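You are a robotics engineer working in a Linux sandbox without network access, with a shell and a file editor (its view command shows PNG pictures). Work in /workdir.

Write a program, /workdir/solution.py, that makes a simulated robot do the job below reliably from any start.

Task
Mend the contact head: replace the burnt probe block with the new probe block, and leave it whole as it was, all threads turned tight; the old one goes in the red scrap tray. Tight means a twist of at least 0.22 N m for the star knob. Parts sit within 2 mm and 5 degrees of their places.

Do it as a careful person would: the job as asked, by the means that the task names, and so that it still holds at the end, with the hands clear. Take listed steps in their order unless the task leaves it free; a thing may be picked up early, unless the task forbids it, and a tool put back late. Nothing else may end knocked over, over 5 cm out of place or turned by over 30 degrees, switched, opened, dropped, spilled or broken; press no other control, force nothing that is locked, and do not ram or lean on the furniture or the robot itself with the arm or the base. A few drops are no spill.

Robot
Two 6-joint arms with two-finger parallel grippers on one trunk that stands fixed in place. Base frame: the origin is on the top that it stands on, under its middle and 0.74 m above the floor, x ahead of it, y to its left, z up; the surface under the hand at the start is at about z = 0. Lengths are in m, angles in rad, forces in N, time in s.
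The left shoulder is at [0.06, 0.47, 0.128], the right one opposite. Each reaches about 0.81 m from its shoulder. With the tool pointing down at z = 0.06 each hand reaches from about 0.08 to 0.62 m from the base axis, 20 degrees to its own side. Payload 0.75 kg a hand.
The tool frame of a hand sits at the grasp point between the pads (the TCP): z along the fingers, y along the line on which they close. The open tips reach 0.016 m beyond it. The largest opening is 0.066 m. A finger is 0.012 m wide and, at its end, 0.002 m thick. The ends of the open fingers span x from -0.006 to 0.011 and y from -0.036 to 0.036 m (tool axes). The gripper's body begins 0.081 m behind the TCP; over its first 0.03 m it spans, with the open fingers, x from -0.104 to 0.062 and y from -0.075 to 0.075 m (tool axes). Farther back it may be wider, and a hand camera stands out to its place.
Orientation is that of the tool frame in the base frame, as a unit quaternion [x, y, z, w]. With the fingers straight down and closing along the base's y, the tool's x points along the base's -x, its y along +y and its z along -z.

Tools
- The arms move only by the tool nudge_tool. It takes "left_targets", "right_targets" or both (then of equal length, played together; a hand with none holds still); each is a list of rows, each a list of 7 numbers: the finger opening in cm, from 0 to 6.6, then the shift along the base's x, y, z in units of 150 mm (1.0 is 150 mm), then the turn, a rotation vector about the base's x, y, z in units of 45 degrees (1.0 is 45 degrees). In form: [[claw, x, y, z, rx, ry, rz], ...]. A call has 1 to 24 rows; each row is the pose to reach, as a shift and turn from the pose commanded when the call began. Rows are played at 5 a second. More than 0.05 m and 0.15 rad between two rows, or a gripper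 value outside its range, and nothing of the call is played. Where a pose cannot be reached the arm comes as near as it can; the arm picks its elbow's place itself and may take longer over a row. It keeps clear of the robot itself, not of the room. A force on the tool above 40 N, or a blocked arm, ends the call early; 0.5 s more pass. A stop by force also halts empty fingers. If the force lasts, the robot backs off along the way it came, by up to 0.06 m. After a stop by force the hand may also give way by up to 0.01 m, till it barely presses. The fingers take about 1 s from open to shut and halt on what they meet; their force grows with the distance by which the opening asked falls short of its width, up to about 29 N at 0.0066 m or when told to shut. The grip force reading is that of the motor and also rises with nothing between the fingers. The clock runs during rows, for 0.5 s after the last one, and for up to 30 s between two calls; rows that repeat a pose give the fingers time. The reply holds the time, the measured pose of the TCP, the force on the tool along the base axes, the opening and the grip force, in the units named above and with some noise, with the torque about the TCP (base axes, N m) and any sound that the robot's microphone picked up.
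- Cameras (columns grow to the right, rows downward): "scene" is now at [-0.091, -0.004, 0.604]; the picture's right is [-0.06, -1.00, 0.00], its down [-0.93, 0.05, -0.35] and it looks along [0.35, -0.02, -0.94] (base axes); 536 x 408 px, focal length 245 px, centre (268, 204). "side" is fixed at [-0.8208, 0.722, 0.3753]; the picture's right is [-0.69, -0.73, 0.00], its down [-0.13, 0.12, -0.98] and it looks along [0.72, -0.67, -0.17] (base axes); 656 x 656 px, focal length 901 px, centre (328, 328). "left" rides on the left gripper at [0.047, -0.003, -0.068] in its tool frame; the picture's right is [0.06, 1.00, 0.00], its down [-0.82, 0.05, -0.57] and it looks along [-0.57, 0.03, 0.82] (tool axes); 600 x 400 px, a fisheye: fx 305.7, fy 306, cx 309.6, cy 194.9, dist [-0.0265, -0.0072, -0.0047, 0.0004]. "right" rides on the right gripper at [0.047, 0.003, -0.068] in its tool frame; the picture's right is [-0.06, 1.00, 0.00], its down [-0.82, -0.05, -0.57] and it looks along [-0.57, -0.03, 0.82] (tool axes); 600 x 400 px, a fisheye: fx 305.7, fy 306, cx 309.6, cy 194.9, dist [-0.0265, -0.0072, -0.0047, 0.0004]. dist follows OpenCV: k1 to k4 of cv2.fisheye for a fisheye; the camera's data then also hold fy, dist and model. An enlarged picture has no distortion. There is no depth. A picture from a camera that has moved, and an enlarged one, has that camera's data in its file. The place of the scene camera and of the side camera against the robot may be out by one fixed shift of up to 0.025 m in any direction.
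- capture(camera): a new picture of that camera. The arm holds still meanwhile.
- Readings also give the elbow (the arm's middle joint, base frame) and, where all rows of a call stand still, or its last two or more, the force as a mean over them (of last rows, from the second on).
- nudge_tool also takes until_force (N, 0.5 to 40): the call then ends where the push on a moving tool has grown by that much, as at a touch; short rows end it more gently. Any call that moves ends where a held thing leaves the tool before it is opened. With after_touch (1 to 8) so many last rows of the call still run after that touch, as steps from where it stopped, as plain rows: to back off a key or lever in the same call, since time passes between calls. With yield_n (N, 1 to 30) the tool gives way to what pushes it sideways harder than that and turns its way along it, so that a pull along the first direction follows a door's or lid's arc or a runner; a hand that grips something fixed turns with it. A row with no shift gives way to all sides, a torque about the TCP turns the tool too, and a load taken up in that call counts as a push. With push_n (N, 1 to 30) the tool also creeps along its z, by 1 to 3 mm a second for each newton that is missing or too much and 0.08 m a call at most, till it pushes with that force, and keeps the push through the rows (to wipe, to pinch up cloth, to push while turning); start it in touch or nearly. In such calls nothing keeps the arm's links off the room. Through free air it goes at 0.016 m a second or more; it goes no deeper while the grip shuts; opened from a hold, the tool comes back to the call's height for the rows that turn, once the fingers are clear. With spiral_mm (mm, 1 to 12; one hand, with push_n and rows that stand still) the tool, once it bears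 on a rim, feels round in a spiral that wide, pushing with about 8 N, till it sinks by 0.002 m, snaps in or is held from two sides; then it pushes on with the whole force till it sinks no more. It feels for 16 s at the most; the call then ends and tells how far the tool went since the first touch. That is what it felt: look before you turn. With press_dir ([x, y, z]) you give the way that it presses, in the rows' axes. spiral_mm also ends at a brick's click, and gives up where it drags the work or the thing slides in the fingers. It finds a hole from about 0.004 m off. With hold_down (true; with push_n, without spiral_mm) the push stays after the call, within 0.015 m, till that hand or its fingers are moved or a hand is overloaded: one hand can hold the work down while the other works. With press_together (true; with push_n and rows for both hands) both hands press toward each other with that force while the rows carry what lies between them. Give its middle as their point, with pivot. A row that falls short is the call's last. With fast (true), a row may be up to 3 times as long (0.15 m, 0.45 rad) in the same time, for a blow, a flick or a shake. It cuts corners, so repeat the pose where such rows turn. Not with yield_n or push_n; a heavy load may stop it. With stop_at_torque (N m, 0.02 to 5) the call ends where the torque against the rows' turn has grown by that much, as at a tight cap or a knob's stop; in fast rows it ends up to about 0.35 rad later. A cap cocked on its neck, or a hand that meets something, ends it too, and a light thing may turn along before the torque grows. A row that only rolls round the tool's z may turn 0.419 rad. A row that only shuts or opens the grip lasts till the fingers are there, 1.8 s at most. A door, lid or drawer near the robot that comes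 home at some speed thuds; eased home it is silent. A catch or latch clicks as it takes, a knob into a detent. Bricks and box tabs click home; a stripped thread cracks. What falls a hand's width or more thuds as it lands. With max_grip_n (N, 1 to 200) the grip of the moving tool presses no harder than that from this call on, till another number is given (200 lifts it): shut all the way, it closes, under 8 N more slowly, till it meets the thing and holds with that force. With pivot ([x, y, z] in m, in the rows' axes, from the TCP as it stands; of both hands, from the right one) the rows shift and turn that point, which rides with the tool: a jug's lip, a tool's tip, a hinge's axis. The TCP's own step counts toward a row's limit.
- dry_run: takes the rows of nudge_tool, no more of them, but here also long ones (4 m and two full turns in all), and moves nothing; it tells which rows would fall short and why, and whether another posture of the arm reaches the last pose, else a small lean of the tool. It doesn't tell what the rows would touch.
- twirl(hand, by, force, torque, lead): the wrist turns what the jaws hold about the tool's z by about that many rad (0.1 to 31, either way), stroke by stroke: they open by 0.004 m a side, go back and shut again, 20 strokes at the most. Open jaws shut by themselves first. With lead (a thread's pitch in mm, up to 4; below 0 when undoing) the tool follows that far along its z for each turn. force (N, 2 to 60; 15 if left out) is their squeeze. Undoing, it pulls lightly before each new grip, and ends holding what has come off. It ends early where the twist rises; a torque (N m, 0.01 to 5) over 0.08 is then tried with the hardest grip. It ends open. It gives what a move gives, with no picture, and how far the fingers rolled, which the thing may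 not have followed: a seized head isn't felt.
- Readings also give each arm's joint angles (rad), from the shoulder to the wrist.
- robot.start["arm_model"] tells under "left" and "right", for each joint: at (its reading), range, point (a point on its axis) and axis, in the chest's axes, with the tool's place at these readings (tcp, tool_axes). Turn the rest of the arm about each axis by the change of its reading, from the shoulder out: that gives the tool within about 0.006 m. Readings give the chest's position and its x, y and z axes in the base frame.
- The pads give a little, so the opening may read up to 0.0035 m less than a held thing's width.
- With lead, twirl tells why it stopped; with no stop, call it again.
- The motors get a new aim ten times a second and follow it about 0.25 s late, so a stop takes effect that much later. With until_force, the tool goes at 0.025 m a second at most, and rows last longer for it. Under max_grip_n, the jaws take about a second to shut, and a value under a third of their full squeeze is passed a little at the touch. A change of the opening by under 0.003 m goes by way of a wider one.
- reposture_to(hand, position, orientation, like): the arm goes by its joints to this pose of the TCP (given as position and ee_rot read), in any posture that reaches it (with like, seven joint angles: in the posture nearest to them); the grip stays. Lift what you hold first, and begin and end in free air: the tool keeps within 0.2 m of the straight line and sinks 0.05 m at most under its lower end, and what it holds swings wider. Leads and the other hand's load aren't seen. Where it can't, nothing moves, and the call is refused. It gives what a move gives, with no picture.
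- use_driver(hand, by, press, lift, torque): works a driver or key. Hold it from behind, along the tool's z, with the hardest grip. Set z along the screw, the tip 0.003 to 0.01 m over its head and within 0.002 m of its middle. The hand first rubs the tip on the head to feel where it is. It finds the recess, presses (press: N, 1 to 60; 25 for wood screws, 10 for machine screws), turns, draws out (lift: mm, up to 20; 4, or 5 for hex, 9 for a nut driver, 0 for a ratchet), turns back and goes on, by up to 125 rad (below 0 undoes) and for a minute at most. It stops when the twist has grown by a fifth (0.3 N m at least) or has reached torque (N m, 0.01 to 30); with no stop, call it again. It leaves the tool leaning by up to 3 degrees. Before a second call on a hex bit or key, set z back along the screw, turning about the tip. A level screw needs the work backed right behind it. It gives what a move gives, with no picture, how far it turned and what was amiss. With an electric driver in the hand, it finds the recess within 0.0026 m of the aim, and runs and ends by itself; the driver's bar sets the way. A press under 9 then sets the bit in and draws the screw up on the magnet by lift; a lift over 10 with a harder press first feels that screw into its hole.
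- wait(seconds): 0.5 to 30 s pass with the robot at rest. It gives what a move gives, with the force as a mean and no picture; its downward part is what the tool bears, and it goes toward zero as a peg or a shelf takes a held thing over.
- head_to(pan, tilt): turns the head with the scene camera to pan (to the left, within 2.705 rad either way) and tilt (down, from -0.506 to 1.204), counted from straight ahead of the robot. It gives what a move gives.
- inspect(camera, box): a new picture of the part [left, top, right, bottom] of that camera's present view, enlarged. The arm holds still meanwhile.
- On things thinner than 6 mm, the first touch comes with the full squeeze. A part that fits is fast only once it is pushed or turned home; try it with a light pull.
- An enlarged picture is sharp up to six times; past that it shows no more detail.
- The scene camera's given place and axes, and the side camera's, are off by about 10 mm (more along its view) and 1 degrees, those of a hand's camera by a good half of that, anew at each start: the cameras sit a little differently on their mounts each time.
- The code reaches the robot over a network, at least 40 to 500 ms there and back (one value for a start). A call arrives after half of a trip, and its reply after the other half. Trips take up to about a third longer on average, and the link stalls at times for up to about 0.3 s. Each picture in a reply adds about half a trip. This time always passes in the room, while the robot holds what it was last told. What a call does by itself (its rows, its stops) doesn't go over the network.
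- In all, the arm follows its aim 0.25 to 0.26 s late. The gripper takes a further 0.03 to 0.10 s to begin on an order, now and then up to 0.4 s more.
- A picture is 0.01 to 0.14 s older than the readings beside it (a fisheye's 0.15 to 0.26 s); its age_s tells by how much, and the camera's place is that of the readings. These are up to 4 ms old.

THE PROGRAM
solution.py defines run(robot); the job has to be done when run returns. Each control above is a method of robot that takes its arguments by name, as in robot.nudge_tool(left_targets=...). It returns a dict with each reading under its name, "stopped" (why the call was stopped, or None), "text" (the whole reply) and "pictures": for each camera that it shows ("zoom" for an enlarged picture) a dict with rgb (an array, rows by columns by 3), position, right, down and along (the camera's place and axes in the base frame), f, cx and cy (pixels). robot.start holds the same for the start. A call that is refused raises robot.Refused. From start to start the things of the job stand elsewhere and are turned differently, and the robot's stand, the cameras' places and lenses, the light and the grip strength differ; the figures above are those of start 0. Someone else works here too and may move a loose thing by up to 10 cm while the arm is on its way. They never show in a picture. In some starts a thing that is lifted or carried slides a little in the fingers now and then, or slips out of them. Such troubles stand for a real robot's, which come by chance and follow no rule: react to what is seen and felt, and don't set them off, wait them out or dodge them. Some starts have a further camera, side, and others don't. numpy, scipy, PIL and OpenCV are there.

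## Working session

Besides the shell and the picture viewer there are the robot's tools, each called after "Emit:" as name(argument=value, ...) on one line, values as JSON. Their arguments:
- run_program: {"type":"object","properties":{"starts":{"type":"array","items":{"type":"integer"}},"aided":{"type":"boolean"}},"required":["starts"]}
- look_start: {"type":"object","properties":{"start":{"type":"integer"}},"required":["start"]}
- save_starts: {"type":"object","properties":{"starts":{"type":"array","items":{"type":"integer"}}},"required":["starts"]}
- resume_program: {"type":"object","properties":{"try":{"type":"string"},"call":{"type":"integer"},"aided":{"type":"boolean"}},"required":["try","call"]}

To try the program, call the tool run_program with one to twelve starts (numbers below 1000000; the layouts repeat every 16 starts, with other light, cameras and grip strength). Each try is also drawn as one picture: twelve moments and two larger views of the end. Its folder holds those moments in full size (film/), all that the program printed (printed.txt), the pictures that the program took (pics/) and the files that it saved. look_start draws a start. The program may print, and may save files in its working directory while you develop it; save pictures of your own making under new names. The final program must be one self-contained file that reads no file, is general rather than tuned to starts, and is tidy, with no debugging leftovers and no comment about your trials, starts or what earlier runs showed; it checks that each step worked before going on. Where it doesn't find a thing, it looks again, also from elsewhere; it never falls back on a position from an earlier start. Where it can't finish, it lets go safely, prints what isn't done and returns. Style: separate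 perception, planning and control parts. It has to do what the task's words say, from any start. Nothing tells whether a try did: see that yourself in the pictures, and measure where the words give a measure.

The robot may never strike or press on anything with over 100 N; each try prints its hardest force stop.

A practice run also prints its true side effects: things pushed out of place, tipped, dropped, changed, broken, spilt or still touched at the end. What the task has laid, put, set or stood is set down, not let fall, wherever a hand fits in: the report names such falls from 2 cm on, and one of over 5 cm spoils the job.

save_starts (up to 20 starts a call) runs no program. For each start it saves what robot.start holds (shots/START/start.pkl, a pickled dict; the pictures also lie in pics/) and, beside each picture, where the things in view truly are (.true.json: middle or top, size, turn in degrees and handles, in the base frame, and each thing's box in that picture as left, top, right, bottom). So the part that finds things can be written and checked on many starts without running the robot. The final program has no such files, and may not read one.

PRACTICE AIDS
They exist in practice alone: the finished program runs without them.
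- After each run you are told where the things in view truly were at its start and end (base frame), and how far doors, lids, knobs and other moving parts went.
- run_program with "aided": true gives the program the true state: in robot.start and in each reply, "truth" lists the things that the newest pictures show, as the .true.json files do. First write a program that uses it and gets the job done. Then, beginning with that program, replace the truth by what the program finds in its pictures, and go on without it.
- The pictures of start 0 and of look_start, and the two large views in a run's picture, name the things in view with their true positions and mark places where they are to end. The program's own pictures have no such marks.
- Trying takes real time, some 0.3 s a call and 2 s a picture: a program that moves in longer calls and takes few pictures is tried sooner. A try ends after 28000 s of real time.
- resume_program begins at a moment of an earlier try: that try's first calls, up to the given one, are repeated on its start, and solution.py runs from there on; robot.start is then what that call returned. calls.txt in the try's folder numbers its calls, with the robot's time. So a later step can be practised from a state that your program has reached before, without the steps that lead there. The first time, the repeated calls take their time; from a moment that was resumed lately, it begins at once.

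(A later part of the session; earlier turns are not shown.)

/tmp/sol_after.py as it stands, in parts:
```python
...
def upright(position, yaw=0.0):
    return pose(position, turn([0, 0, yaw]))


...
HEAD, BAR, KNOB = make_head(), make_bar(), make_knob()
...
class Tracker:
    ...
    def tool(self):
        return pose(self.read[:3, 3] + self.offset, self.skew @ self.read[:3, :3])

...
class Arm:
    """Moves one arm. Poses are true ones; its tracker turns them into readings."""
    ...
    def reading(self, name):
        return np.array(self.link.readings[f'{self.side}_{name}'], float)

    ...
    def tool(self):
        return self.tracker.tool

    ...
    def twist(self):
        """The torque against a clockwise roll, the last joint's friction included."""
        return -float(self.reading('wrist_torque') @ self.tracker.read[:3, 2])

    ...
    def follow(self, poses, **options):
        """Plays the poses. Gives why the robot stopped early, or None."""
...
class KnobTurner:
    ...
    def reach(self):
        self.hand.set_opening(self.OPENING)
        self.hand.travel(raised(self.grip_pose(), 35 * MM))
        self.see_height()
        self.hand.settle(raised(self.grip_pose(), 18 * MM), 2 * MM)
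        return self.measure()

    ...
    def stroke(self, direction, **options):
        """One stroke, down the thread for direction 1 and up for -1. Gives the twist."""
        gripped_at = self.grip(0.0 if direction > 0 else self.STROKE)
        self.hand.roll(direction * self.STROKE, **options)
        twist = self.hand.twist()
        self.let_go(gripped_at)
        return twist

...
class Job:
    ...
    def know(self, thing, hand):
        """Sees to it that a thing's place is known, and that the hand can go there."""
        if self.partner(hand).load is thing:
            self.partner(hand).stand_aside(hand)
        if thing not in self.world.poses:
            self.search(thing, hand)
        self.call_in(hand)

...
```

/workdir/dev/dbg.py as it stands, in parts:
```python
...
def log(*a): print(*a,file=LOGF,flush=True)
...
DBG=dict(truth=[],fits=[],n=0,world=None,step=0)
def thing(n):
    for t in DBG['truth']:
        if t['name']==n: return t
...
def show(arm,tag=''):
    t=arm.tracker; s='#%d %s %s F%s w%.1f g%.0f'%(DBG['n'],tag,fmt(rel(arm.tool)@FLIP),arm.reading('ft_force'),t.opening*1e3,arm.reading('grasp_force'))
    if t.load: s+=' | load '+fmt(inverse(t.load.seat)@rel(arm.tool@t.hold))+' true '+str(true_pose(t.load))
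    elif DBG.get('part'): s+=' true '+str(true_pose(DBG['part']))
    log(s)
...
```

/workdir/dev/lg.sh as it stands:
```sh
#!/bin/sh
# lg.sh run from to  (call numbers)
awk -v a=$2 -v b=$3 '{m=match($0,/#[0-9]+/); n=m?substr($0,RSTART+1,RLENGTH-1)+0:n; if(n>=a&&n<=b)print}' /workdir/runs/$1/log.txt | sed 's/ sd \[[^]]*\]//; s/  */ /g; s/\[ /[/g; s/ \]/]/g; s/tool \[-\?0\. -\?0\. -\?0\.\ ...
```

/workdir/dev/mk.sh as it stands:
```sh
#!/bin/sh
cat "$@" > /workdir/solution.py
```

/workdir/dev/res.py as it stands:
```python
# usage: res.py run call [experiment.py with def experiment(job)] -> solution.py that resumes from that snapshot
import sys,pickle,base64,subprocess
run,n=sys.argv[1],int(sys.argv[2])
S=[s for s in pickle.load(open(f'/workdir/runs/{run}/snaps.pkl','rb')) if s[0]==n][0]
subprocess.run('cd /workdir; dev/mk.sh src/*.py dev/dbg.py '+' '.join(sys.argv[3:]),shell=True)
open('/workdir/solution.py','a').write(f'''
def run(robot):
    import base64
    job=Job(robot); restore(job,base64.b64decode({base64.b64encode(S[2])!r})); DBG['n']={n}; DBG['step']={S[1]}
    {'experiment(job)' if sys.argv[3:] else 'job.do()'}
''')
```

```bash
cd /workdir; dev/lg.sh 030_start47 140 245 | grep -v "sight head\|match\|load True" | cut -c1-150; dev/lg.sh 030_start54 275 297 | grep -v "sight head\|match\|load True" | cut -c1-170
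```

```text
#140 stroke=-0.0405 [0.5 1.7 93.2] [0.2 -0.5 73.9] F[-0.4 1.9 0.1] w48.3 g0 true [130. -74. 80.] y-137 t0
 #141 sight knob True 0.97 89 tool [-0. -0.1 0.] [0. 0. 0.] at [0. 0.1 67.2] [-0.5 -0.4 -136.6] true [130. -74. 80.] y-137 t0
#145 withdraw [0.6 1.6 117.9] [0.1 -0.3 74.] F[-0.4 -0.3 -1.5] w48.3 g0 true [130. -74. 80.] y-137 t0
#145 >> pick star knob t=254 real=286
#149 travel [0.8 2. 137.1] [0.2 -0.4 73.6] F[-0.8 -0.1 -2.] w55.2 g0 true [130. -74. 80.] y-137 t0
 #150 sight knob True 0.95 109 tool [0.1 -0.1 0.] [-0. -0. 0.] at [-0. 0.1 67.] [-0.7 -0.5 -136.9] true [130. -74. 80.] y-137 t0
#151 >> reach_round star knob t=257 real=294
 #154 sight knob True 0.92 101 tool [0.1 -0.1 -0.] [0. 0. 0.] at [-0.1 0.2 67.] [-0.7 -0.5 -136.6] true [130. -74. 80.] y-137 t0
#157 advance=0 [2.2 4.3 93.3] [-0.1 0.5 73.3] F[-0.2 0.8 0.9] w55.2 g0 true [130. -74. 80.] y-137 t0
 #158 sight knob True 0.95 97  at [-0.1 0.2 67.2] [-0.7 -0.4 -136.6] true [130. -74. 80.] y-137 t0
#159 shut_on [1.5 3.9 93.4] [-0.1 0.7 73.4] F[0.6 0.3 6.1] w30.6 g33 true [130. -74. 80.] y-137 t0
#165 draw_up=1 [1.4 3.9 111.8] [-0. 0.4 73.2] F[-0.4 -0.4 -2.6] w30.6 g33 | load [0.1 0.2 25.6] [-0.3 0.3 -16.8] true [130. -74. 98.] y-137 t0
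#166 >> stand_aside t=273 real=319
#169 DROP star knob at [-9.6 -22.8 100.1] [-0.1 0.3 -14.3]
#170 TROUBLE the star knob slipped out of the fingers
#171 SNAP step 1
#171 >> take_off star knob t=281 real=330
#171 >> search star knob t=281 real=330
#173 travel [112.1 -325.8 280.3] [0.1 -0.3 0.6] F[-1.9 -0.4 -1.5] w19.8 g0 true [130. -74. 80.] y-137 t0
 #175 recognise star knob 0.33 34 mid [81. -536. 94.] y17 t2 true [130. -74. 80.] y-137 t0
 #176 recognise star knob 0.95 106 mid [127. -70. 77.] y-17 t1 true [130. -74. 80.] y-137 t0
#176 >> search_for star knob t=285 real=364
#180 travel [1.6 -44.1 174.5] [0.6 0.9 89.7] F[0.1 -2.6 -1.6] w66.0 g0 true [130. -74. 80.] y-137 t0
 #181 recognise star knob 0.81 91 mid [126. -70. 79.] y42 t0 true [130. -74. 80.] y-137 t0
#181 >> undo t=304 real=398
#184 travel [3.1 -3.4 128.4] [-0.4 -0.3 73.2] F[-0.2 -2.8 -0.6] w48.1 g0 true [130. -74. 80.] y-137 t0
 #185 sight knob True 0.86 99 tool [0.1 0.1 -0.] [0. 0. -0.] at [-0.1 0.1 66.8] [0.1 0.7 43.5] true [130. -74. 80.] y-137 t0
 #189 sight knob True 0.95 87 tool [0. 0.1 -0.] [0. 0. -0.] at [-0.1 0.1 67.1] [0. 0.6 43.2] true [130. -74. 80.] y-137 t0
#193 shut_on [0.2 0. 92.8] [-0.1 0.2 -47.] F[0.6 6.5 0.] w30.2 g33 true [130. -74. 80.] y-137 t0
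#195 stroke=-0.142 [-1. -4.5 96.2] [2.5 -0.4 72.9] F[-0.5 -1.7 -0.7] w47.7 g0 true [130. -74. 80.] y-103 t0
#199 shut_on [-0.5 1. 94.3] [0. 0.4 -47.4] F[-1.3 2.9 0.2] w34.4 g33 true [130. -74. 80.] y-103 t0
#201 stroke=-0.327 [-28.1 -14.9 95.6] [1.5 3.5 74.] F[-14.8 -21.8 10.2] w46.2 g0 true [130. -74. 80.] y-102 t0
 #202 STOP nudge_tool stopped in row 2 (right hand): the force on the tool passed its limit at 52 N (the readings are from after the stop); the comman
#202 TROUBLE the right arm was stopped: stopped in row 2 (right hand): the force on the tool passed its limit at 52 N (the readings are from after the
#204 SNAP step 1
#204 >> take_off star knob t=350 real=442
#204 >> undo t=350 real=442
#209 travel [0.6 2.1 131.3] [0.3 -0.5 72.5] F[-0.4 -2.9 -0.3] w47.7 g0 true [130. -74. 80.] y-102 t0
 #210 sight knob True 0.93 112 tool [0. 0.1 0.] [-0. 0. 0.] at [-0.1 -0. 67.3] [-0.2 0.3 -101.9] true [130. -74. 80.] y-102 t0
 #215 sight knob True 0.93 95  at [-0.1 -0. 67.3] [-0.3 0.1 -102.2] true [130. -74. 80.] y-102 t0
#220 shut_on [1.9 -0. 92.5] [-0.4 -0.1 -12.2] F[-0.1 -0.4 0.1] w30.4 g32 true [130. -74. 80.] y-102 t0
#222 stroke=-0.0291 [0.6 1.7 93.7] [2.9 0.3 107.8] F[-0.2 0.9 -1.6] w48.5 g0 true [130. -74. 80.] y18 t0
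#227 shut_on [0.3 -0.2 93.4] [-0. 0.3 -12.5] F[0.5 2.8 4.] w30.2 g33 true [130. -74. 80.] y18 t0
#229 stroke=-0.0592 [0.7 -1.2 94.1] [3. 0.9 107.3] F[0.3 -1.6 -0.3] w48.1 g0 true [130. -74. 80.] y139 t0
 #232 sight knob True 0.96 97 tool [-0.1 0.1 0.] [-0. -0. 0.] at [-0. -0.1 67.2] [0.2 0.2 139.1] true [130. -74. 80.] y139 t0
#236 withdraw [-0.2 -1.1 116.5] [-0.2 0.3 106.9] F[-0.1 -1.2 -2.6] w48.1 g0 true [130. -74. 80.] y139 t0
#236 >> pick star knob t=393 real=493
#240 travel [0.1 -0.1 137.1] [-0.1 0.2 106.9] F[-0.6 0.1 -2.2] w55.4 g0 true [130. -74. 80.] y139 t0
 #241 sight knob True 0.95 107 tool [0. 0.1 0.] [0. 0. 0.] at [-0. -0.1 67.] [0.1 0.2 139.2] true [130. -74. 80.] y139 t0
#242 >> reach_round star knob t=397 real=500
 #245 sight knob True 0.97 105  at [0. -0.2 67.1] [-0.1 0.2 139.2] true [130. -74. 80.] y139 t0
#275 >> reach_round burnt probe block t=331 real=436
 #277 sight burnt True 0.99 164  at [0. 51.7 34.] [0. 0.1 0.] true [180. -22. 51.] y0 t0
#281 advance=0 [-0.5 48.9 63.1] [-0.1 0.1 -90.1] F[0.2 -0.8 0.6] w65.9 g0 true [180. -22. 51.] y0 t0
 #282 sight burnt True 0.85 159  at [0. 51.7 34.1] [0. 0.1 0.] true [180. -22. 51.] y0 t0
#283 shut_on [-0.2 49. 60.3] [-0. 0.2 -89.9] F[-0.2 0.2 3.9] w39.3 g33 true [180. -22. 51.] y0 t0
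#290 draw_up=1 [0.1 48.8 79.] [-0.1 -0.2 -90.] F[0.1 -2.3 -2.3] w39.3 g32 | load [0.2 -0.6 18.7] [-0.3 -0. -0.] true [180. -22. 70.] y0 t0
#291 >> put_in_tray t=344 real=457
#294 DROP burnt probe block at [-0.2 141.1 67.] [-0.4 0.1 0.2]
 #295 MOVED red scrap tray [-1. 21. 0.]
#295 TROUBLE the burnt probe block slipped out of the fingers
```

```bash
cd /workdir; cat > dev/e10.py <<'E'

def experiment(job):
    job.world.fallen=set()
    def roll(self,angle,**o):
        for k in range(6):
            self.follow([self.tool@upright((0,0,0),angle/6*(j+1)/2) for j in range(2)],**o); show(self,'roll tw%.2f'%self.twist()); log('     ',thing('star knob')['centre'],self.reading('joint angles'))
    Arm.roll=roll; DBG['part']=KNOB
    job.know(KNOB,job.right); job.turner.reach()
    for _ in range(2): job.turner.stroke(-1)
E
python3 dev/res.py 030_start47 171 dev/e10.py; sed -n 190,204p runs/030_start47/calls.txt
```

```text
190 327.0 s nudge_tool
191 328.1 s nudge_tool
192 329.2 s nudge_tool
193 330.6 s nudge_tool
194 332.9 s nudge_tool
195 334.3 s nudge_tool
196 338.4 s nudge_tool
197 339.4 s nudge_tool
198 340.5 s nudge_tool
199 342.2 s nudge_tool
200 344.6 s nudge_tool
201 346.2 s nudge_tool
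202 347.5 s nudge_tool
203 349.0 s nudge_tool
204 350.5 s nudge_tool
```

Emit:
resume_program(try="030_start47", call=171, aided=true)

```text
start 47: the program crashed; ended at 321 s after 15 calls; force stops 0; side effects: none; picture: runs/031_start47/film.png
truly, at the start (base frame, m): new probe block middle [0.171, -0.224, 0.017], turned -87.0 degrees; clamp bar middle [0.13, -0.077, 0.054], turned -90.0 degrees; star knob middle [0.13, -0.074, 0.073], turned -90.0 degrees; burnt probe block middle [0.13, -0.022, 0.051], turned -90.0 degrees; scrap tray top [0.125, 0.2, 0.004], turned -90.0 degrees; leaflet middle [0.365, 0.068, 0.133], turned -98.0 degrees; red scrap tray middle [0.125, 0.2, 0.018], turned -90.0 degrees
truly, at the end (base frame, m): new probe block middle [0.171, -0.224, 0.017], turned -87.0 degrees; clamp bar middle [0.13, -0.077, 0.054], turned -90.0 degrees; star knob middle [0.13, -0.074, 0.08], turned 133.0 degrees; burnt probe block middle [0.13, -0.022, 0.051], turned -90.0 degrees; scrap tray top [0.125, 0.2, 0.004], turned -90.0 degrees; leaflet middle [0.365, 0.068, 0.133], turned -98.0 degrees; red scrap tray middle [0.125, 0.2, 0.018], turned -90.0 degrees
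Traceback (most recent call last):
  File "solution.py", line 2162, in run
    experiment(job)
    ~~~~~~~~~~^^^^^
  File "solution.py", line 2156, in experiment
    job.know(KNOB,job.right); job.turner.reach()
                              ~~~~~~~~~~~~~~~~^^
  File "solution.py", line 1785, in reach
    self.see_height()
    ~~~~~~~~~~~~~~~^^
  File "solution.py", line 1775, in see_height
    raise Trouble('the star knob is not on the stud')
<run_path>.Trouble: the star knob is not on the stud
```

```bash
cd /workdir && ls && wc -l src/*.py && cat dev/mk.sh && ls runs | tail -30
```

```text
dev
fits.pkl
mont.py
old
pics
runs
shots
solution.py
src
start0
  130 src/a_geometry.py
  112 src/b_body.py
  167 src/c_shapes.py
  180 src/d_fit.py
   91 src/e_search.py
  131 src/f_find.py
  276 src/g_track.py
  230 src/h_plan.py
  178 src/i_arm.py
  357 src/j_hand.py
  172 src/k_job.py
 2024 total
#!/bin/sh
cat "$@" > /workdir/solution.py
027_start42
027_start43
027_start44
027_start45
027_start46
028_start38
028_start40
028_start41
028_start42
028_start43
028_start44
028_start45
028_start46
029_start38
029_start40
029_start41
029_start44
029_start47
029_start48
029_start49
029_start50
030_start41
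030_start47
030_start49
030_start51
030_start52
030_start53
030_start54
030_start55
031_start47
```

```bash
cd /workdir && cat src/j_hand.py
```

```text
# ======================================================================================
# Control: handling parts by sight
# ======================================================================================

class Hand(Arm):
    """An arm that finds its way, and picks and places parts by what its camera sees."""

    def __init__(self, link, side, world):
        super().__init__(link, side, world)
        self.tried = []

    def bulk(self):
        """Points on the hand and its load, in the tool's frame."""
        points = gripper_points(max(self.opening, self.tracker.opening))
        if self.load:
            points = np.vstack([points, apply(self.tracker.hold, self.load.surface)])
        return points

    def travel(self, goal):
        routes = route_options(self.world, self.shoulder, self.bulk(), self.tool, goal)
        for stops in islice(routes, 10):
            if self.can_pass(stops):
                for stop in stops:
                    self.settle(stop, 6 * MM)
                return
        raise Trouble(f'no clear way was found for the {self.side} hand')

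    def can_reach(self, *stops):
        """A rough test, by a way from above, of whether the arm gets to some poses."""
        above = raised(stops[0], max(0.15 - stops[0][2, 3], 0))
        stretched = norm((self.tool[:3, 3] - self.shoulder)[:2]) > 0.5
        rise = 0 if stretched else max(0.15 - self.tool[2, 3], 0)
        return self.can_pass([raised(self.tool, rise), above, *stops])

    def rest_pose(self):
        """Out of the other hand's way and of the scene camera's view; a load is kept low."""
        if self.load:
            return tool_down((0.29, self.shoulder[1], 0.09))
        return tool_down((0.24, 0.85 * self.shoulder[1], 0.28))

    def clear_the_view(self):
        """Goes up and in, and then aside, high enough to pass over things not yet seen."""
        inward = 0.2 * (self.shoulder - self.tool[:3, 3])
        self.go(pose((*inward[:2], max(0.31 - self.tool[2, 3], 0.0))) @ self.tool)
        self.go(raised(self.rest_pose(), 0.03))

    def park(self):
        if norm((self.tool - self.rest_pose())[:3, 3]) > 0.05:
            self.travel(self.rest_pose())

    def back_off(self):
        """Gets clear of whatever the hand was busy with."""
        if not self.load and self.opening == 0:
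            self.set_opening(self.tracker.opening + 20 * MM)
        if self.tool[2, 3] < 0.11:
            self.go(raised(self.tool, 4 * MM))
            self.go(raised(self.tool, 20 * MM), pace=10 * MM)

    def look(self):
        picture = self.link.picture(self.side, HAND_VIEW)
        self.tracker.update(picture)
        return picture

    def look_at(self, thing):
        """Gives whether a thing is about where it should be, and corrects its pose.

        If it isn't there, it is looked for in the rest of a wider picture or else forgotten.
        """
        if self.tracker.sight(self.look(), thing):
            return True
        picture = self.link.picture(self.side, WIDE_VIEW)
        if self.tracker.sight(picture, thing):
            return True
        self.world.forget(thing)
        if thing is not TRAY:
            self.tracker.discover(picture, thing, self.world.traces[thing])
        return False

    def make_sure_of(self, thing):
        if not self.look_at(thing):
            raise Trouble(f'the {thing.name} is not where it was')

    def get_bearings(self):
        """Finds how the hand's camera sits and, from above the head, where the hand truly is."""
        tracker = self.tracker
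        self.set_opening(FULLY_OPEN)
        for view in views_of_head(self.world, self.shoulder):
            self.travel(view)
            if tracker.mount is None:
                tracker.calibrate(self.link.picture(self.side, FINGER_VIEW))
            if tracker.mount is not None:
                if tracker.sight(self.link.picture(self.side, HAND_VIEW), HEAD):
                    return
        raise Trouble(f'the {self.side} hand did not see the head')

    def search_for(self, part):
        """Looks for a part with the hand's camera, first where there is a trace of it."""
        self.world.forget(part)
        first = self.world.traces.get(part, self.world.seat(BURNT)[:3, 3])
        if not self.load:
            self.set_opening(FULLY_OPEN)
        for count, spot in enumerate(search_spots(self.shoulder, first)):
            views = views_of_spot(self.world, self.shoulder, spot, 100 * DEG * (count == 1))
            for view in islice(filter(self.can_reach, views), 1):
                self.travel(view)
                if self.tracker.discover(self.look(), part, *[first] * (count < 2)):
                    return True
        return False

    def choose_grasp(self, part):
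        """The best grasp in reach, or None. Those that were tried twice in vain come last."""
        def failures(grasp):
            return sum(is_near(place @ grasp.tool, each, 15 * MM, 15 * DEG) for each in self.tried)

        def has_a_way(grasp):
            stops, points = approach(place, grasp), gripper_points(grasp.opening)
            above = hovering(stops[0], points)
            return (self.can_reach(*stops)
                    and any(route_options(self.world, self.shoulder, points, self.tool, above)))

        place = self.world.poses[part]
        options = sorted(grasp_options(self.world, self.shoulder, part),
                         key=lambda grasp: failures(grasp) // 2)
        return next(filter(has_a_way, options[:30]), None)

    def hover_over(self, part):
        """Chooses a grasp and goes above it; chooses anew if the part lies otherwise."""
        for _ in range(4):
            place, grasp = self.world.poses[part], self.choose_grasp(part)
            if grasp is None:
                self.world.forget(part)
                raise Trouble(f'no way was found to grip the {part.name}')
            self.tried.append(place @ grasp.tool)
            self.set_opening(grasp.opening)
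            self.travel(hovering(approach(place, grasp)[0], self.bulk()))
            self.make_sure_of(part)
            seen = self.world.poses[part]
            if is_near(place, seen, 10 * MM, 8 * DEG) and self.can_pass(approach(seen, grasp)[1:]):
                return grasp
        raise Trouble(f'the hand did not get over the {part.name}')

    def reach_round(self, part, grasp):
        """Brings the open fingers to a grasp, but no deeper than where their tips bear."""
        poses = self.world.poses
        self.settle(approach(poses[part], grasp)[1], 2 * MM)
        self.make_sure_of(part)
        goal = poses[part] @ grasp.tool
        self.advance(goal, 7 * MM, 9, goal[:3, 2])
        press = self.push(goal[:3, 2])
        if press > 8:
            self.go(backed(self.tool, press * 0.2 * MM))
        self.make_sure_of(part)
        goal = poses[part] @ grasp.tool
        if not is_near(self.tool, goal, 6 * MM, 10 * DEG):
            raise Trouble(f'the fingers did not get round the {part.name}')
        if press > 8:
            goal = backed(goal, max(step_between(self.tool, goal)[2], 0))
        self.settle(goal, 1.5 * MM)

    def pick(self, part):
        poses, grasp = self.world.poses, self.hover_over(part)
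        self.reach_round(part, grasp)
        self.shut_on(part, grasp.width)

        seat, height = self.world.seat(part), 20 * MM
        if norm((poses[part] - seat)[:2, 3]) < 35 * MM:
            height = max(height, seat[2, 3] + part.entry + 10 * MM - self.world.underside(part))
        along_pads = step_between(poses.pop(part) @ grasp.tool, self.tool) * [1, 0, 1, 0, 1, 0]
        hold = inverse(turned_about(stepped(grasp.tool, along_pads), PAD, (-grasp.cant, 0, 0)))
        self.tracker.load = part
        self.tracker.hold = nearest_alike(part, hold, inverse(part.usual_grasp))
        if not self.draw_up(height, 14):
            self.release()
            raise Trouble(f'the {part.name} did not come free')
        self.tried.clear()
        self.look()

    def release(self):
        """Lets go of a load that stands on something, and looks at it from a little higher."""
        part = self.load
        self.go(raised(self.tool, 1 * MM))
        self.world.note(part, self.tool @ self.tracker.hold)
        self.world.fallen.discard(part)
        self.tracker.load = None
        self.set_opening(self.held_width + 22 * MM)
        self.withdraw()
        self.look_at(part)

    def set_down(self, place):
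        """Lowers the load till it bears on something, about at `place`, and lets go."""
        goal = place @ inverse(self.tracker.hold)
        if not self.advance(raised(goal, 8 * MM), 8 * MM, 12):
            self.advance(raised(goal, -14 * MM), 2 * MM, 3)
        self.release()

    def carry_over(self, places, height):
        """Carries the load to above the first of the places that the arm reaches."""
        for place in islice(places, 12):
            goal = place @ inverse(self.tracker.hold)
            if self.can_reach(raised(goal, height), goal):
                self.travel(raised(goal, height))
                return place
        raise Trouble(f'no place was found for the {self.load.name}')

    def stand_aside(self, taker=None):
        """Stands the load on a free spot of the bench, as upright as the grasp allows."""
        part, taker = self.load, taker or self
        places = parking_options(self.world, self.shoulder, part, self.tracker.hold, taker.shoulder)
        place = self.carry_over(places, OVER_LOOSE_THINGS)
        spot = apply(place, part.middle)
        if not self.tracker.sees_bare_bench(self.look(), spot, part.radius):
            self.world.taken.append(spot)
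            raise Trouble('something is in the way')
        self.set_down(place)

    def set_down_here(self):
        held = self.tool @ self.tracker.hold
        self.set_down(raised(held, -apply(held, self.load.hull)[:, 2].min()))

    def put_in_tray(self):
        poses = self.world.poses
        tray = poses[TRAY]
        place = self.carry_over(tray_options(self.world, self.tool @ self.tracker.hold), 46 * MM)
        self.make_sure_of(TRAY)
        place = pose((poses[TRAY] - tray)[:3, 3]) @ place
        self.settle(raised(place @ inverse(self.tracker.hold), 42 * MM), 4 * MM)
        self.set_down(place)

    def insert(self, rest):
        """Lowers the load into its seat till it stands `rest` above its final place.

        Gives whether it went in; if not, it is still held.
        """
        part, tracker = self.load, self.tracker
        seat = self.world.seat(part)

        def goal(height, aside=(0, 0)):
            return seat @ pose((*np.multiply(aside, MM), height)) @ inverse(tracker.hold)

        self.travel(goal(max(part.entry + 22 * MM, 0.09 - part.seat[2, 3])))
        self.look()
        for aside in ((0, 0), (0, 0), (0, 1.2), (0, -1.2), (1.2, 0), (-1.2, 0)):
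            self.settle(goal(part.entry + 13 * MM), 2 * MM, tries=3, pace=10 * MM)
            self.look()
            for height in (10, 8, 6):
                self.go(goal(part.entry + height * MM, aside))
            self.look()
            if not (tracker.head_seen and tracker.load_seen and suits_the_seat(part, tracker.hold)):
                return False
            self.advance(goal(rest - 5 * MM, aside), 2 * MM, 8)
            self.look()
            miss = step_between(raised(seat, rest), self.tool @ tracker.hold)
            if norm(miss[:2]) < 3 * MM and miss[2] < 2 * MM and norm(miss[3:5]) < 5 * DEG:
                self.release()
                return True
            self.draw_up(part.entry + 13 * MM - rest - miss[2], 25)
        return False


class KnobTurner:
    """Turns the star knob on its stud, stroke by stroke, and watches its height."""

    STROKE, OPENING = 120 * DEG, 48 * MM
    TIGHT = 0.38  # N m over the running friction: well above the 0.22 N m that are asked for

    def __init__(self, hand):
        self.hand, self.world = hand, hand.world

    def grip_pose(self, back=0.0):
        """The tool over the stud with its pads on two flats, rolled `back` from its view."""
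        yaw = 100 * DEG + wrapped(yaw_of(self.world.poses[KNOB]) - 10 * DEG, KNOB.period)
        position = apply(self.world.seat(KNOB), (0, 0, self.world.knob_height() + 26.5 * MM))
        return tool_down(position, yaw - back)

    def see_height(self):
        self.hand.make_sure_of(KNOB)
        if not self.world.is_knob_on_stud():
            raise Trouble('the star knob is not on the stud')
        return self.world.knob_height()

    def measure(self):
        self.hand.settle(self.grip_pose(), 2 * MM, spin=0.14)
        return self.see_height()

    def reach(self):
        self.hand.set_opening(self.OPENING)
        self.hand.travel(raised(self.grip_pose(), 35 * MM))
        self.see_height()
        self.hand.settle(raised(self.grip_pose(), 18 * MM), 2 * MM)
        return self.measure()

    def grip(self, back=0.0):
        self.hand.settle(self.grip_pose(back), 1.2 * MM, tries=4, spin=0.14)
        self.hand.shut_on(KNOB, KNOB.pinches[0][2])
        return heading(self.hand.tool)

    def let_go(self, gripped_at):
        """Opens, and moves the knob's believed pose along its thread."""
        turned, height = wrapped(heading(self.hand.tool) - gripped_at), self.world.knob_height()
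        self.hand.set_opening(self.OPENING)
        rise = np.clip(height + PITCH * turned / (2 * np.pi), 0, THREAD_LENGTH) - height
        self.world.poses[KNOB] = self.world.poses[KNOB] @ upright((0, 0, rise), turned)

    def stroke(self, direction, **options):
        """One stroke, down the thread for direction 1 and up for -1. Gives the twist."""
        gripped_at = self.grip(0.0 if direction > 0 else self.STROKE)
        self.hand.roll(direction * self.STROKE, **options)
        twist = self.hand.twist()
        self.let_go(gripped_at)
        return twist

    def undo(self):
        """Turns the knob up till it rides loose on the stud's end."""
        height = self.reach()
        for _ in range(14):
            last = height > THREAD_LENGTH - 0.45 * MM
            for _ in range(2 if last else 3):
                self.stroke(-1)
            before, height = height, self.measure()
            if last or (height > THREAD_LENGTH - 1.5 * MM and height < before + 0.4 * MM):
                self.hand.withdraw(25 * MM)
                return
        raise Trouble('the star knob does not come off')

    def run_down(self):
        """Turns the knob down to near its seat. Gives the twist that this takes."""
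        height, twists = self.reach(), []
        for count in range(14):
            strokes = min(int((height - 0.3 * MM) / (PITCH * self.STROKE / (2 * np.pi))), 3)
            if strokes < 1:
                return np.median(twists) if twists else 0.1
            if count > 2 and height > THREAD_LENGTH - 1 * MM:
                self.hand.withdraw(25 * MM)
                self.hand.pick(KNOB)
                raise Trouble('the star knob does not take the thread')
            twists += [self.stroke(1, stop_at_torque=0.4) for _ in range(strokes)]
            height = self.measure()
        raise Trouble('the star knob does not run down its thread')

    def tighten(self):
        """Gives the twist that the knob took, over the friction."""
        friction = self.run_down()
        for _ in range(6):
            gripped_at = self.grip()
            for _ in range(15):
                self.hand.roll(self.STROKE / 15)
                twist = self.hand.twist() - friction
                if twist > self.TIGHT:
                    self.hand.roll(-1.5 * DEG)
                    self.let_go(gripped_at)
                    self.hand.withdraw()
                    return twist
            self.let_go(gripped_at)
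            self.measure()
        raise Trouble('the star knob does not get tight')
```

```bash
cd /workdir && cat src/k_job.py src/i_arm.py
```

```text
# ======================================================================================
# The job
# ======================================================================================

class Job:
    """The steps. Each begins from what is known, so that it can simply be tried again."""

    def __init__(self, robot):
        self.link = Link(robot)
        self.world = World([self.link.shoulder(side) for side in ('left', 'right')])
        self.surveyor = Surveyor(self.link, self.world)
        self.hands = [Hand(self.link, side, self.world) for side in ('left', 'right')]
        self.left, self.right = self.hands
        self.turner = KnobTurner(self.right)

    def partner(self, hand):
        return self.left if hand is self.right else self.right

    def call_in(self, hand):
        """Makes a hand ready to work, with the other out of its way."""
        self.partner(hand).park()
        if hand.tracker.read_when_seen is None:
            hand.get_bearings()
        return hand

    def search(self, thing, hand):
        """The scene camera tells the hands where to look first; for the tray it is enough."""
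        for each in self.hands:
            each.park()
        if self.surveyor.find(thing) and thing is TRAY:
            return
        if not any(self.call_in(each).search_for(thing) for each in (hand, self.partner(hand))):
            raise Trouble(f'the {thing.name} was not found')

    def know(self, thing, hand):
        """Sees to it that a thing's place is known, and that the hand can go there."""
        if self.partner(hand).load is thing:
            self.partner(hand).stand_aside(hand)
        if thing not in self.world.poses:
            self.search(thing, hand)
        self.call_in(hand)

    def fetch(self, part, hand):
        """Picks up a part. One that lies beyond the hand's reach is first brought by the other."""
        partner, spot = self.partner(hand), self.world.poses[part][:3, 3]
        own, other = (norm((spot - each.shoulder)[:2]) for each in (hand, partner))
        if own > 0.5 and other < 0.62 and hand.choose_grasp(part) is None:
            self.call_in(partner).pick(part)
            self.know(part, hand)
        hand.pick(part)

    def find_head(self):
        if HEAD in self.world.poses:
            return
        for hand in self.hands:
            hand.clear_the_view()
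        for pan, tilt in ((0, 1.15), (0, 0.95), (0.15, 1.2), (-0.15, 1.2)):
            self.link.call('head_to', pan=pan, tilt=tilt)
            if self.surveyor.find_head():
                return
        raise Trouble('the contact head was not found')

    def get_ready(self):
        """Finds the things, and moves the world's frame to where the right arm feels it."""
        self.find_head()
        for thing in (TRAY, NEW):
            self.surveyor.find(thing)
        self.right.get_bearings()
        shift = -self.right.tracker.offset * [1, 1, 0]
        self.surveyor.correct(pose(shift))
        self.right.tracker.offset += shift

    def take_off(self, part):
        hand = self.right
        if not hand.load:
            self.know(part, hand)
            if self.world.underside(part) < 8 * MM:
                return
            if part is KNOB and self.world.is_knob_on_stud():
                self.turner.undo()
            self.fetch(part, hand)
        hand.stand_aside()

    def scrap_burnt_block(self):
        """Lays the block in the tray; anew, if it can, one that fell in or stands on its end."""
        hand, poses = self.left, self.world.poses
        for _ in range(5):
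            self.know(TRAY, hand)
            if not hand.load:
                self.know(BURNT, hand)
                if self.world.is_in_tray(BURNT):
                    laid = lies_low(poses[BURNT]) and BURNT not in self.world.fallen
                    if laid or len(hand.tried) > 3 or hand.choose_grasp(BURNT) is None:
                        return
                self.fetch(BURNT, hand)
            if lies_low(hand.tool @ hand.tracker.hold):
                hand.put_in_tray()
            else:
                hand.stand_aside()
        raise Trouble('the burnt probe block is not in the tray')

    def put_on(self, part):
        """Seats a part. One that lies or is held wrongly is first stood aside and taken anew."""
        hand = self.right
        for _ in range(8):
            if not hand.load:
                self.know(part, hand)
                if self.world.is_knob_on_stud() if part is KNOB else self.world.is_seated(part):
                    return
                self.fetch(part, hand)
            if not suits_the_seat(part, hand.tracker.hold):
                hand.stand_aside()
            elif not hand.insert(THREAD_LENGTH if part is KNOB else 0.0):
                hand.stand_aside()
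                self.world.forget(part)
        raise Trouble(f'the {part.name} is not in its seat')

    def screw_on_knob(self):
        self.put_on(KNOB)
        print(f'the star knob is tight at about {self.turner.tighten():.2f} N m')

    def check_head(self):
        hand = self.right
        for part in (KNOB, BAR, NEW):
            self.know(part, hand)
            hand.travel(self.world.poses[HEAD] @ tool_down((0, 0.01, 0.13), 90 * DEG))
            if not (hand.look_at(part) and self.world.is_seated(part)):
                raise Trouble(f'the {part.name} was not seen in its seat')

    def persist(self, step, tries=8):
        for attempt in range(tries):
            try:
                if attempt:
                    for hand in self.hands:
                        hand.back_off()
                step()
                return True
            except Trouble as trouble:
                print(trouble)
        return False

    def clear_away(self):
        for hand in self.hands:
            for let_go in (hand.stand_aside, hand.set_down_here):
                self.persist(lambda: hand.load and let_go(), 2)
            self.persist(hand.park, 3)

    def steps(self):
        return [('find the contact head', self.get_ready),
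                ('take off the star knob', lambda: self.take_off(KNOB)),
                ('take off the clamp bar', lambda: self.take_off(BAR)),
                ('put the burnt probe block in the tray', self.scrap_burnt_block),
                ('seat the new probe block', lambda: self.put_on(NEW)),
                ('put on the clamp bar', lambda: self.put_on(BAR)),
                ('screw on the star knob', self.screw_on_knob),
                ('check the head', self.check_head)]

    def do(self):
        steps = self.steps()
        while steps and self.persist(steps[0][1]):
            steps.pop(0)
        self.clear_away()
        if steps:
            print('not done: ' + '; '.join(name for name, _ in steps))
        else:
            print('the contact head is mended')


def run(robot):
    Job(robot).do()


# ======================================================================================
# Control: moving an arm
# ======================================================================================

ROWS_A_CALL, SHIFT_UNIT, TURN_UNIT = 24, 0.15, 45 * DEG
HAND_VIEW, FINGER_VIEW, WIDE_VIEW = [155, 0, 465, 310], [130, 20, 490, 380], [110, 0, 510, 400]


class Trouble(Exception):
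    """A step didn't work out; looking again and trying anew may mend it."""


class Link:
    """The robot with its newest readings."""

    def __init__(self, robot):
        self.robot, self.readings = robot, robot.start

    def call(self, control, **arguments):
        try:
            reply = getattr(self.robot, control)(**arguments)
        except self.robot.Refused as refusal:
            raise Trouble(f'{control} was refused: {refusal}') from refusal
        if 'left_position' in reply:
            self.readings = reply
        return reply

    def shoulder(self, side):
        joints = self.robot.start['arm_model'][side]
        return np.array(joints['point'][0]) + self.robot.start['chest position']

    def picture(self, camera, box=None):
        if box is None:
            return Picture(self.call('capture', camera=camera)['pictures'][camera])
        reply = self.call('inspect', camera=camera, box=[int(round(edge)) for edge in box])
        return Picture(reply['pictures']['zoom'])


class Arm:
    """Moves one arm. Poses are true ones; its tracker turns them into readings."""

    def __init__(self, link, side, world):
        self.link, self.side, self.world, self.tracker = link, side, world, Tracker(world)
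        self.shoulder = link.shoulder(side)
        self.opening, self.held_width = FULLY_OPEN, 0.0
        self.refresh()
        nearly_down = is_near(tool_down(self.tool[:3, 3]), self.tool, MM, 3 * DEG)
        self.aim = (tool_down((0, 0, 0)) if nearly_down else self.tool)[:3, :3]

    def reading(self, name):
        return np.array(self.link.readings[f'{self.side}_{name}'], float)

    def refresh(self):
        rotation = Rotation.from_quat(self.reading('ee_rot')).as_matrix()
        self.tracker.read = pose(self.reading('position'), rotation)
        self.tracker.opening = float(self.reading('gripper_width'))

    @property
    def tool(self):
        return self.tracker.tool

    @property
    def load(self):
        return self.tracker.load

    def push(self, way):
        """The force against a move along `way`, the joints' friction included."""
        return -float(self.reading('ft_force') @ way)

    def twist(self):
        """The torque against a clockwise roll, the last joint's friction included."""
        return -float(self.reading('wrist_torque') @ self.tracker.read[:3, 2])

    def rows(self, origin, readings):
        """Rows that lead from `origin` through poses, all as the readings would give them.

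        The turns are made about the axes of the commanded pose, which the arm trails,
        and they run on past half a turn.
        """
        trail, last, rows = self.aim @ origin[:3, :3].T, np.zeros(3), []
        for each in readings:
            vector = trail @ turn_vector(each[:3, :3] @ origin[:3, :3].T)
            if norm(vector - last) > np.pi:
                vector *= 1 - 2 * np.pi / max(norm(vector), 1e-9)
            shift, last = (each[:3, 3] - origin[:3, 3]) / SHIFT_UNIT, vector
            rows.append([self.opening * 100, *shift.tolist(), *(vector / TURN_UNIT).tolist()])
        return rows

    def follow(self, poses, **options):
        """Plays the poses. Gives why the robot stopped early, or None."""
        origin, poses = self.tracker.read, [self.tracker.reading_for(each) for each in poses]
        while poses:
            some, poses = poses[:ROWS_A_CALL], poses[ROWS_A_CALL:]
            rows = self.rows(origin, some)
            reply = self.link.call('nudge_tool', **{f'{self.side}_targets': rows}, **options)
            self.refresh()
            self.aim, origin = turn(np.array(rows[-1][4:]) * TURN_UNIT) @ self.aim, some[-1]
            if reply['stopped'] or 'out of reach' in reply['text']:
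                self.aim = self.tracker.read[:3, :3]
                return reply['stopped'] or 'a pose was out of its reach'
        return None

    def can_pass(self, stops):
        """Whether the arm can pass the stops without meeting the robot or a joint's end."""
        poses = through(self.shoulder, [self.tool, *stops])
        some = np.unique(np.linspace(0, len(poses) - 1, ROWS_A_CALL).round().astype(int))
        rows = self.rows(self.tracker.read, [self.tracker.reading_for(poses[k]) for k in some])
        reply = self.link.call('dry_run', **{f'{self.side}_targets': rows})
        return 'fall short' not in reply['text']

    def go(self, goal, **pace):
        stopped = self.follow(straight(self.shoulder, self.tool, goal, **pace))
        if self.load and self.tracker.opening < self.held_width - 8 * MM:
            part, self.tracker.load = self.load, None
            self.world.let_fall(part, self.tool @ self.tracker.hold)
            raise Trouble(f'the {part.name} slipped out of the fingers')
        if stopped:
            raise Trouble(f'the {self.side} arm was stopped: {stopped}')

    def settle(self, goal, within=1 * MM, tries=2, **pace):
        """Goes to the goal again and again, as the soft joints come to rest short of it."""
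        for _ in range(tries):
            if not is_near(self.tool, goal, within, within / (100 * MM)):
                self.go(goal, **pace)

    def advance(self, goal, step, press, way=-UP):
        """Feels its way to the goal along `way`. Gives whether something bars it first."""
        def left():
            return (goal[:3, 3] - self.tool[:3, 3]) @ way
        free = [max(self.push(way), 0.0)]
        for _ in range(int(left() / step) + 10):
            before = left()
            if before < 1.2 * MM:
                break
            self.go(pose(-way * max(before - step, 0)) @ goal)
            if before - left() > min(step, before) / 2:
                free.append(self.push(way))
            elif self.push(way) > np.median(free) + press:
                return True
        return False

    def draw_up(self, height, pull):
        """Draws the load straight up. Gives False, back at the start, if it is held fast."""
        start, free = self.tool, max(self.push(UP), 0.0)
        for _ in range(int(height / (3 * MM)) + 4):
            risen = self.tool[2, 3] - start[2, 3]
            if risen > height - 2 * MM:
                break
            self.go(raised(start, min(risen + (4 * MM if risen < 3 * MM else 8 * MM), height)))
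            if self.push(UP) > free + pull and self.tool[2, 3] - start[2, 3] < risen + MM:
                self.go(raised(start, -self.push(UP) * 0.4 * MM))
                return False
        return True

    def withdraw(self, distance=35 * MM):
        """Draws the open fingers back, at first in short steps so that they keep their line."""
        start = self.tool
        for back in (4 * MM, 9 * MM, 16 * MM, distance):
            self.go(backed(start, back))

    def roll(self, angle, **options):
        """Turns the tool about its own z, clockwise as seen from above."""
        count = int(abs(angle) / 0.3) + 1
        self.follow([self.tool @ upright((0, 0, 0), angle * (k + 1) / count)
                     for k in range(count)], **options)

    def set_opening(self, opening):
        self.opening = min(opening, FULLY_OPEN)
        self.follow([self.tool])

    def shut_on(self, part, width):
        self.set_opening(0.0)
        self.held_width = self.tracker.opening
        if not -4 * MM < self.held_width - width < 6 * MM:
            self.set_opening(max(width, self.held_width) + 20 * MM)
            raise Trouble(f'the fingers did not shut well on the {part.name}')
```

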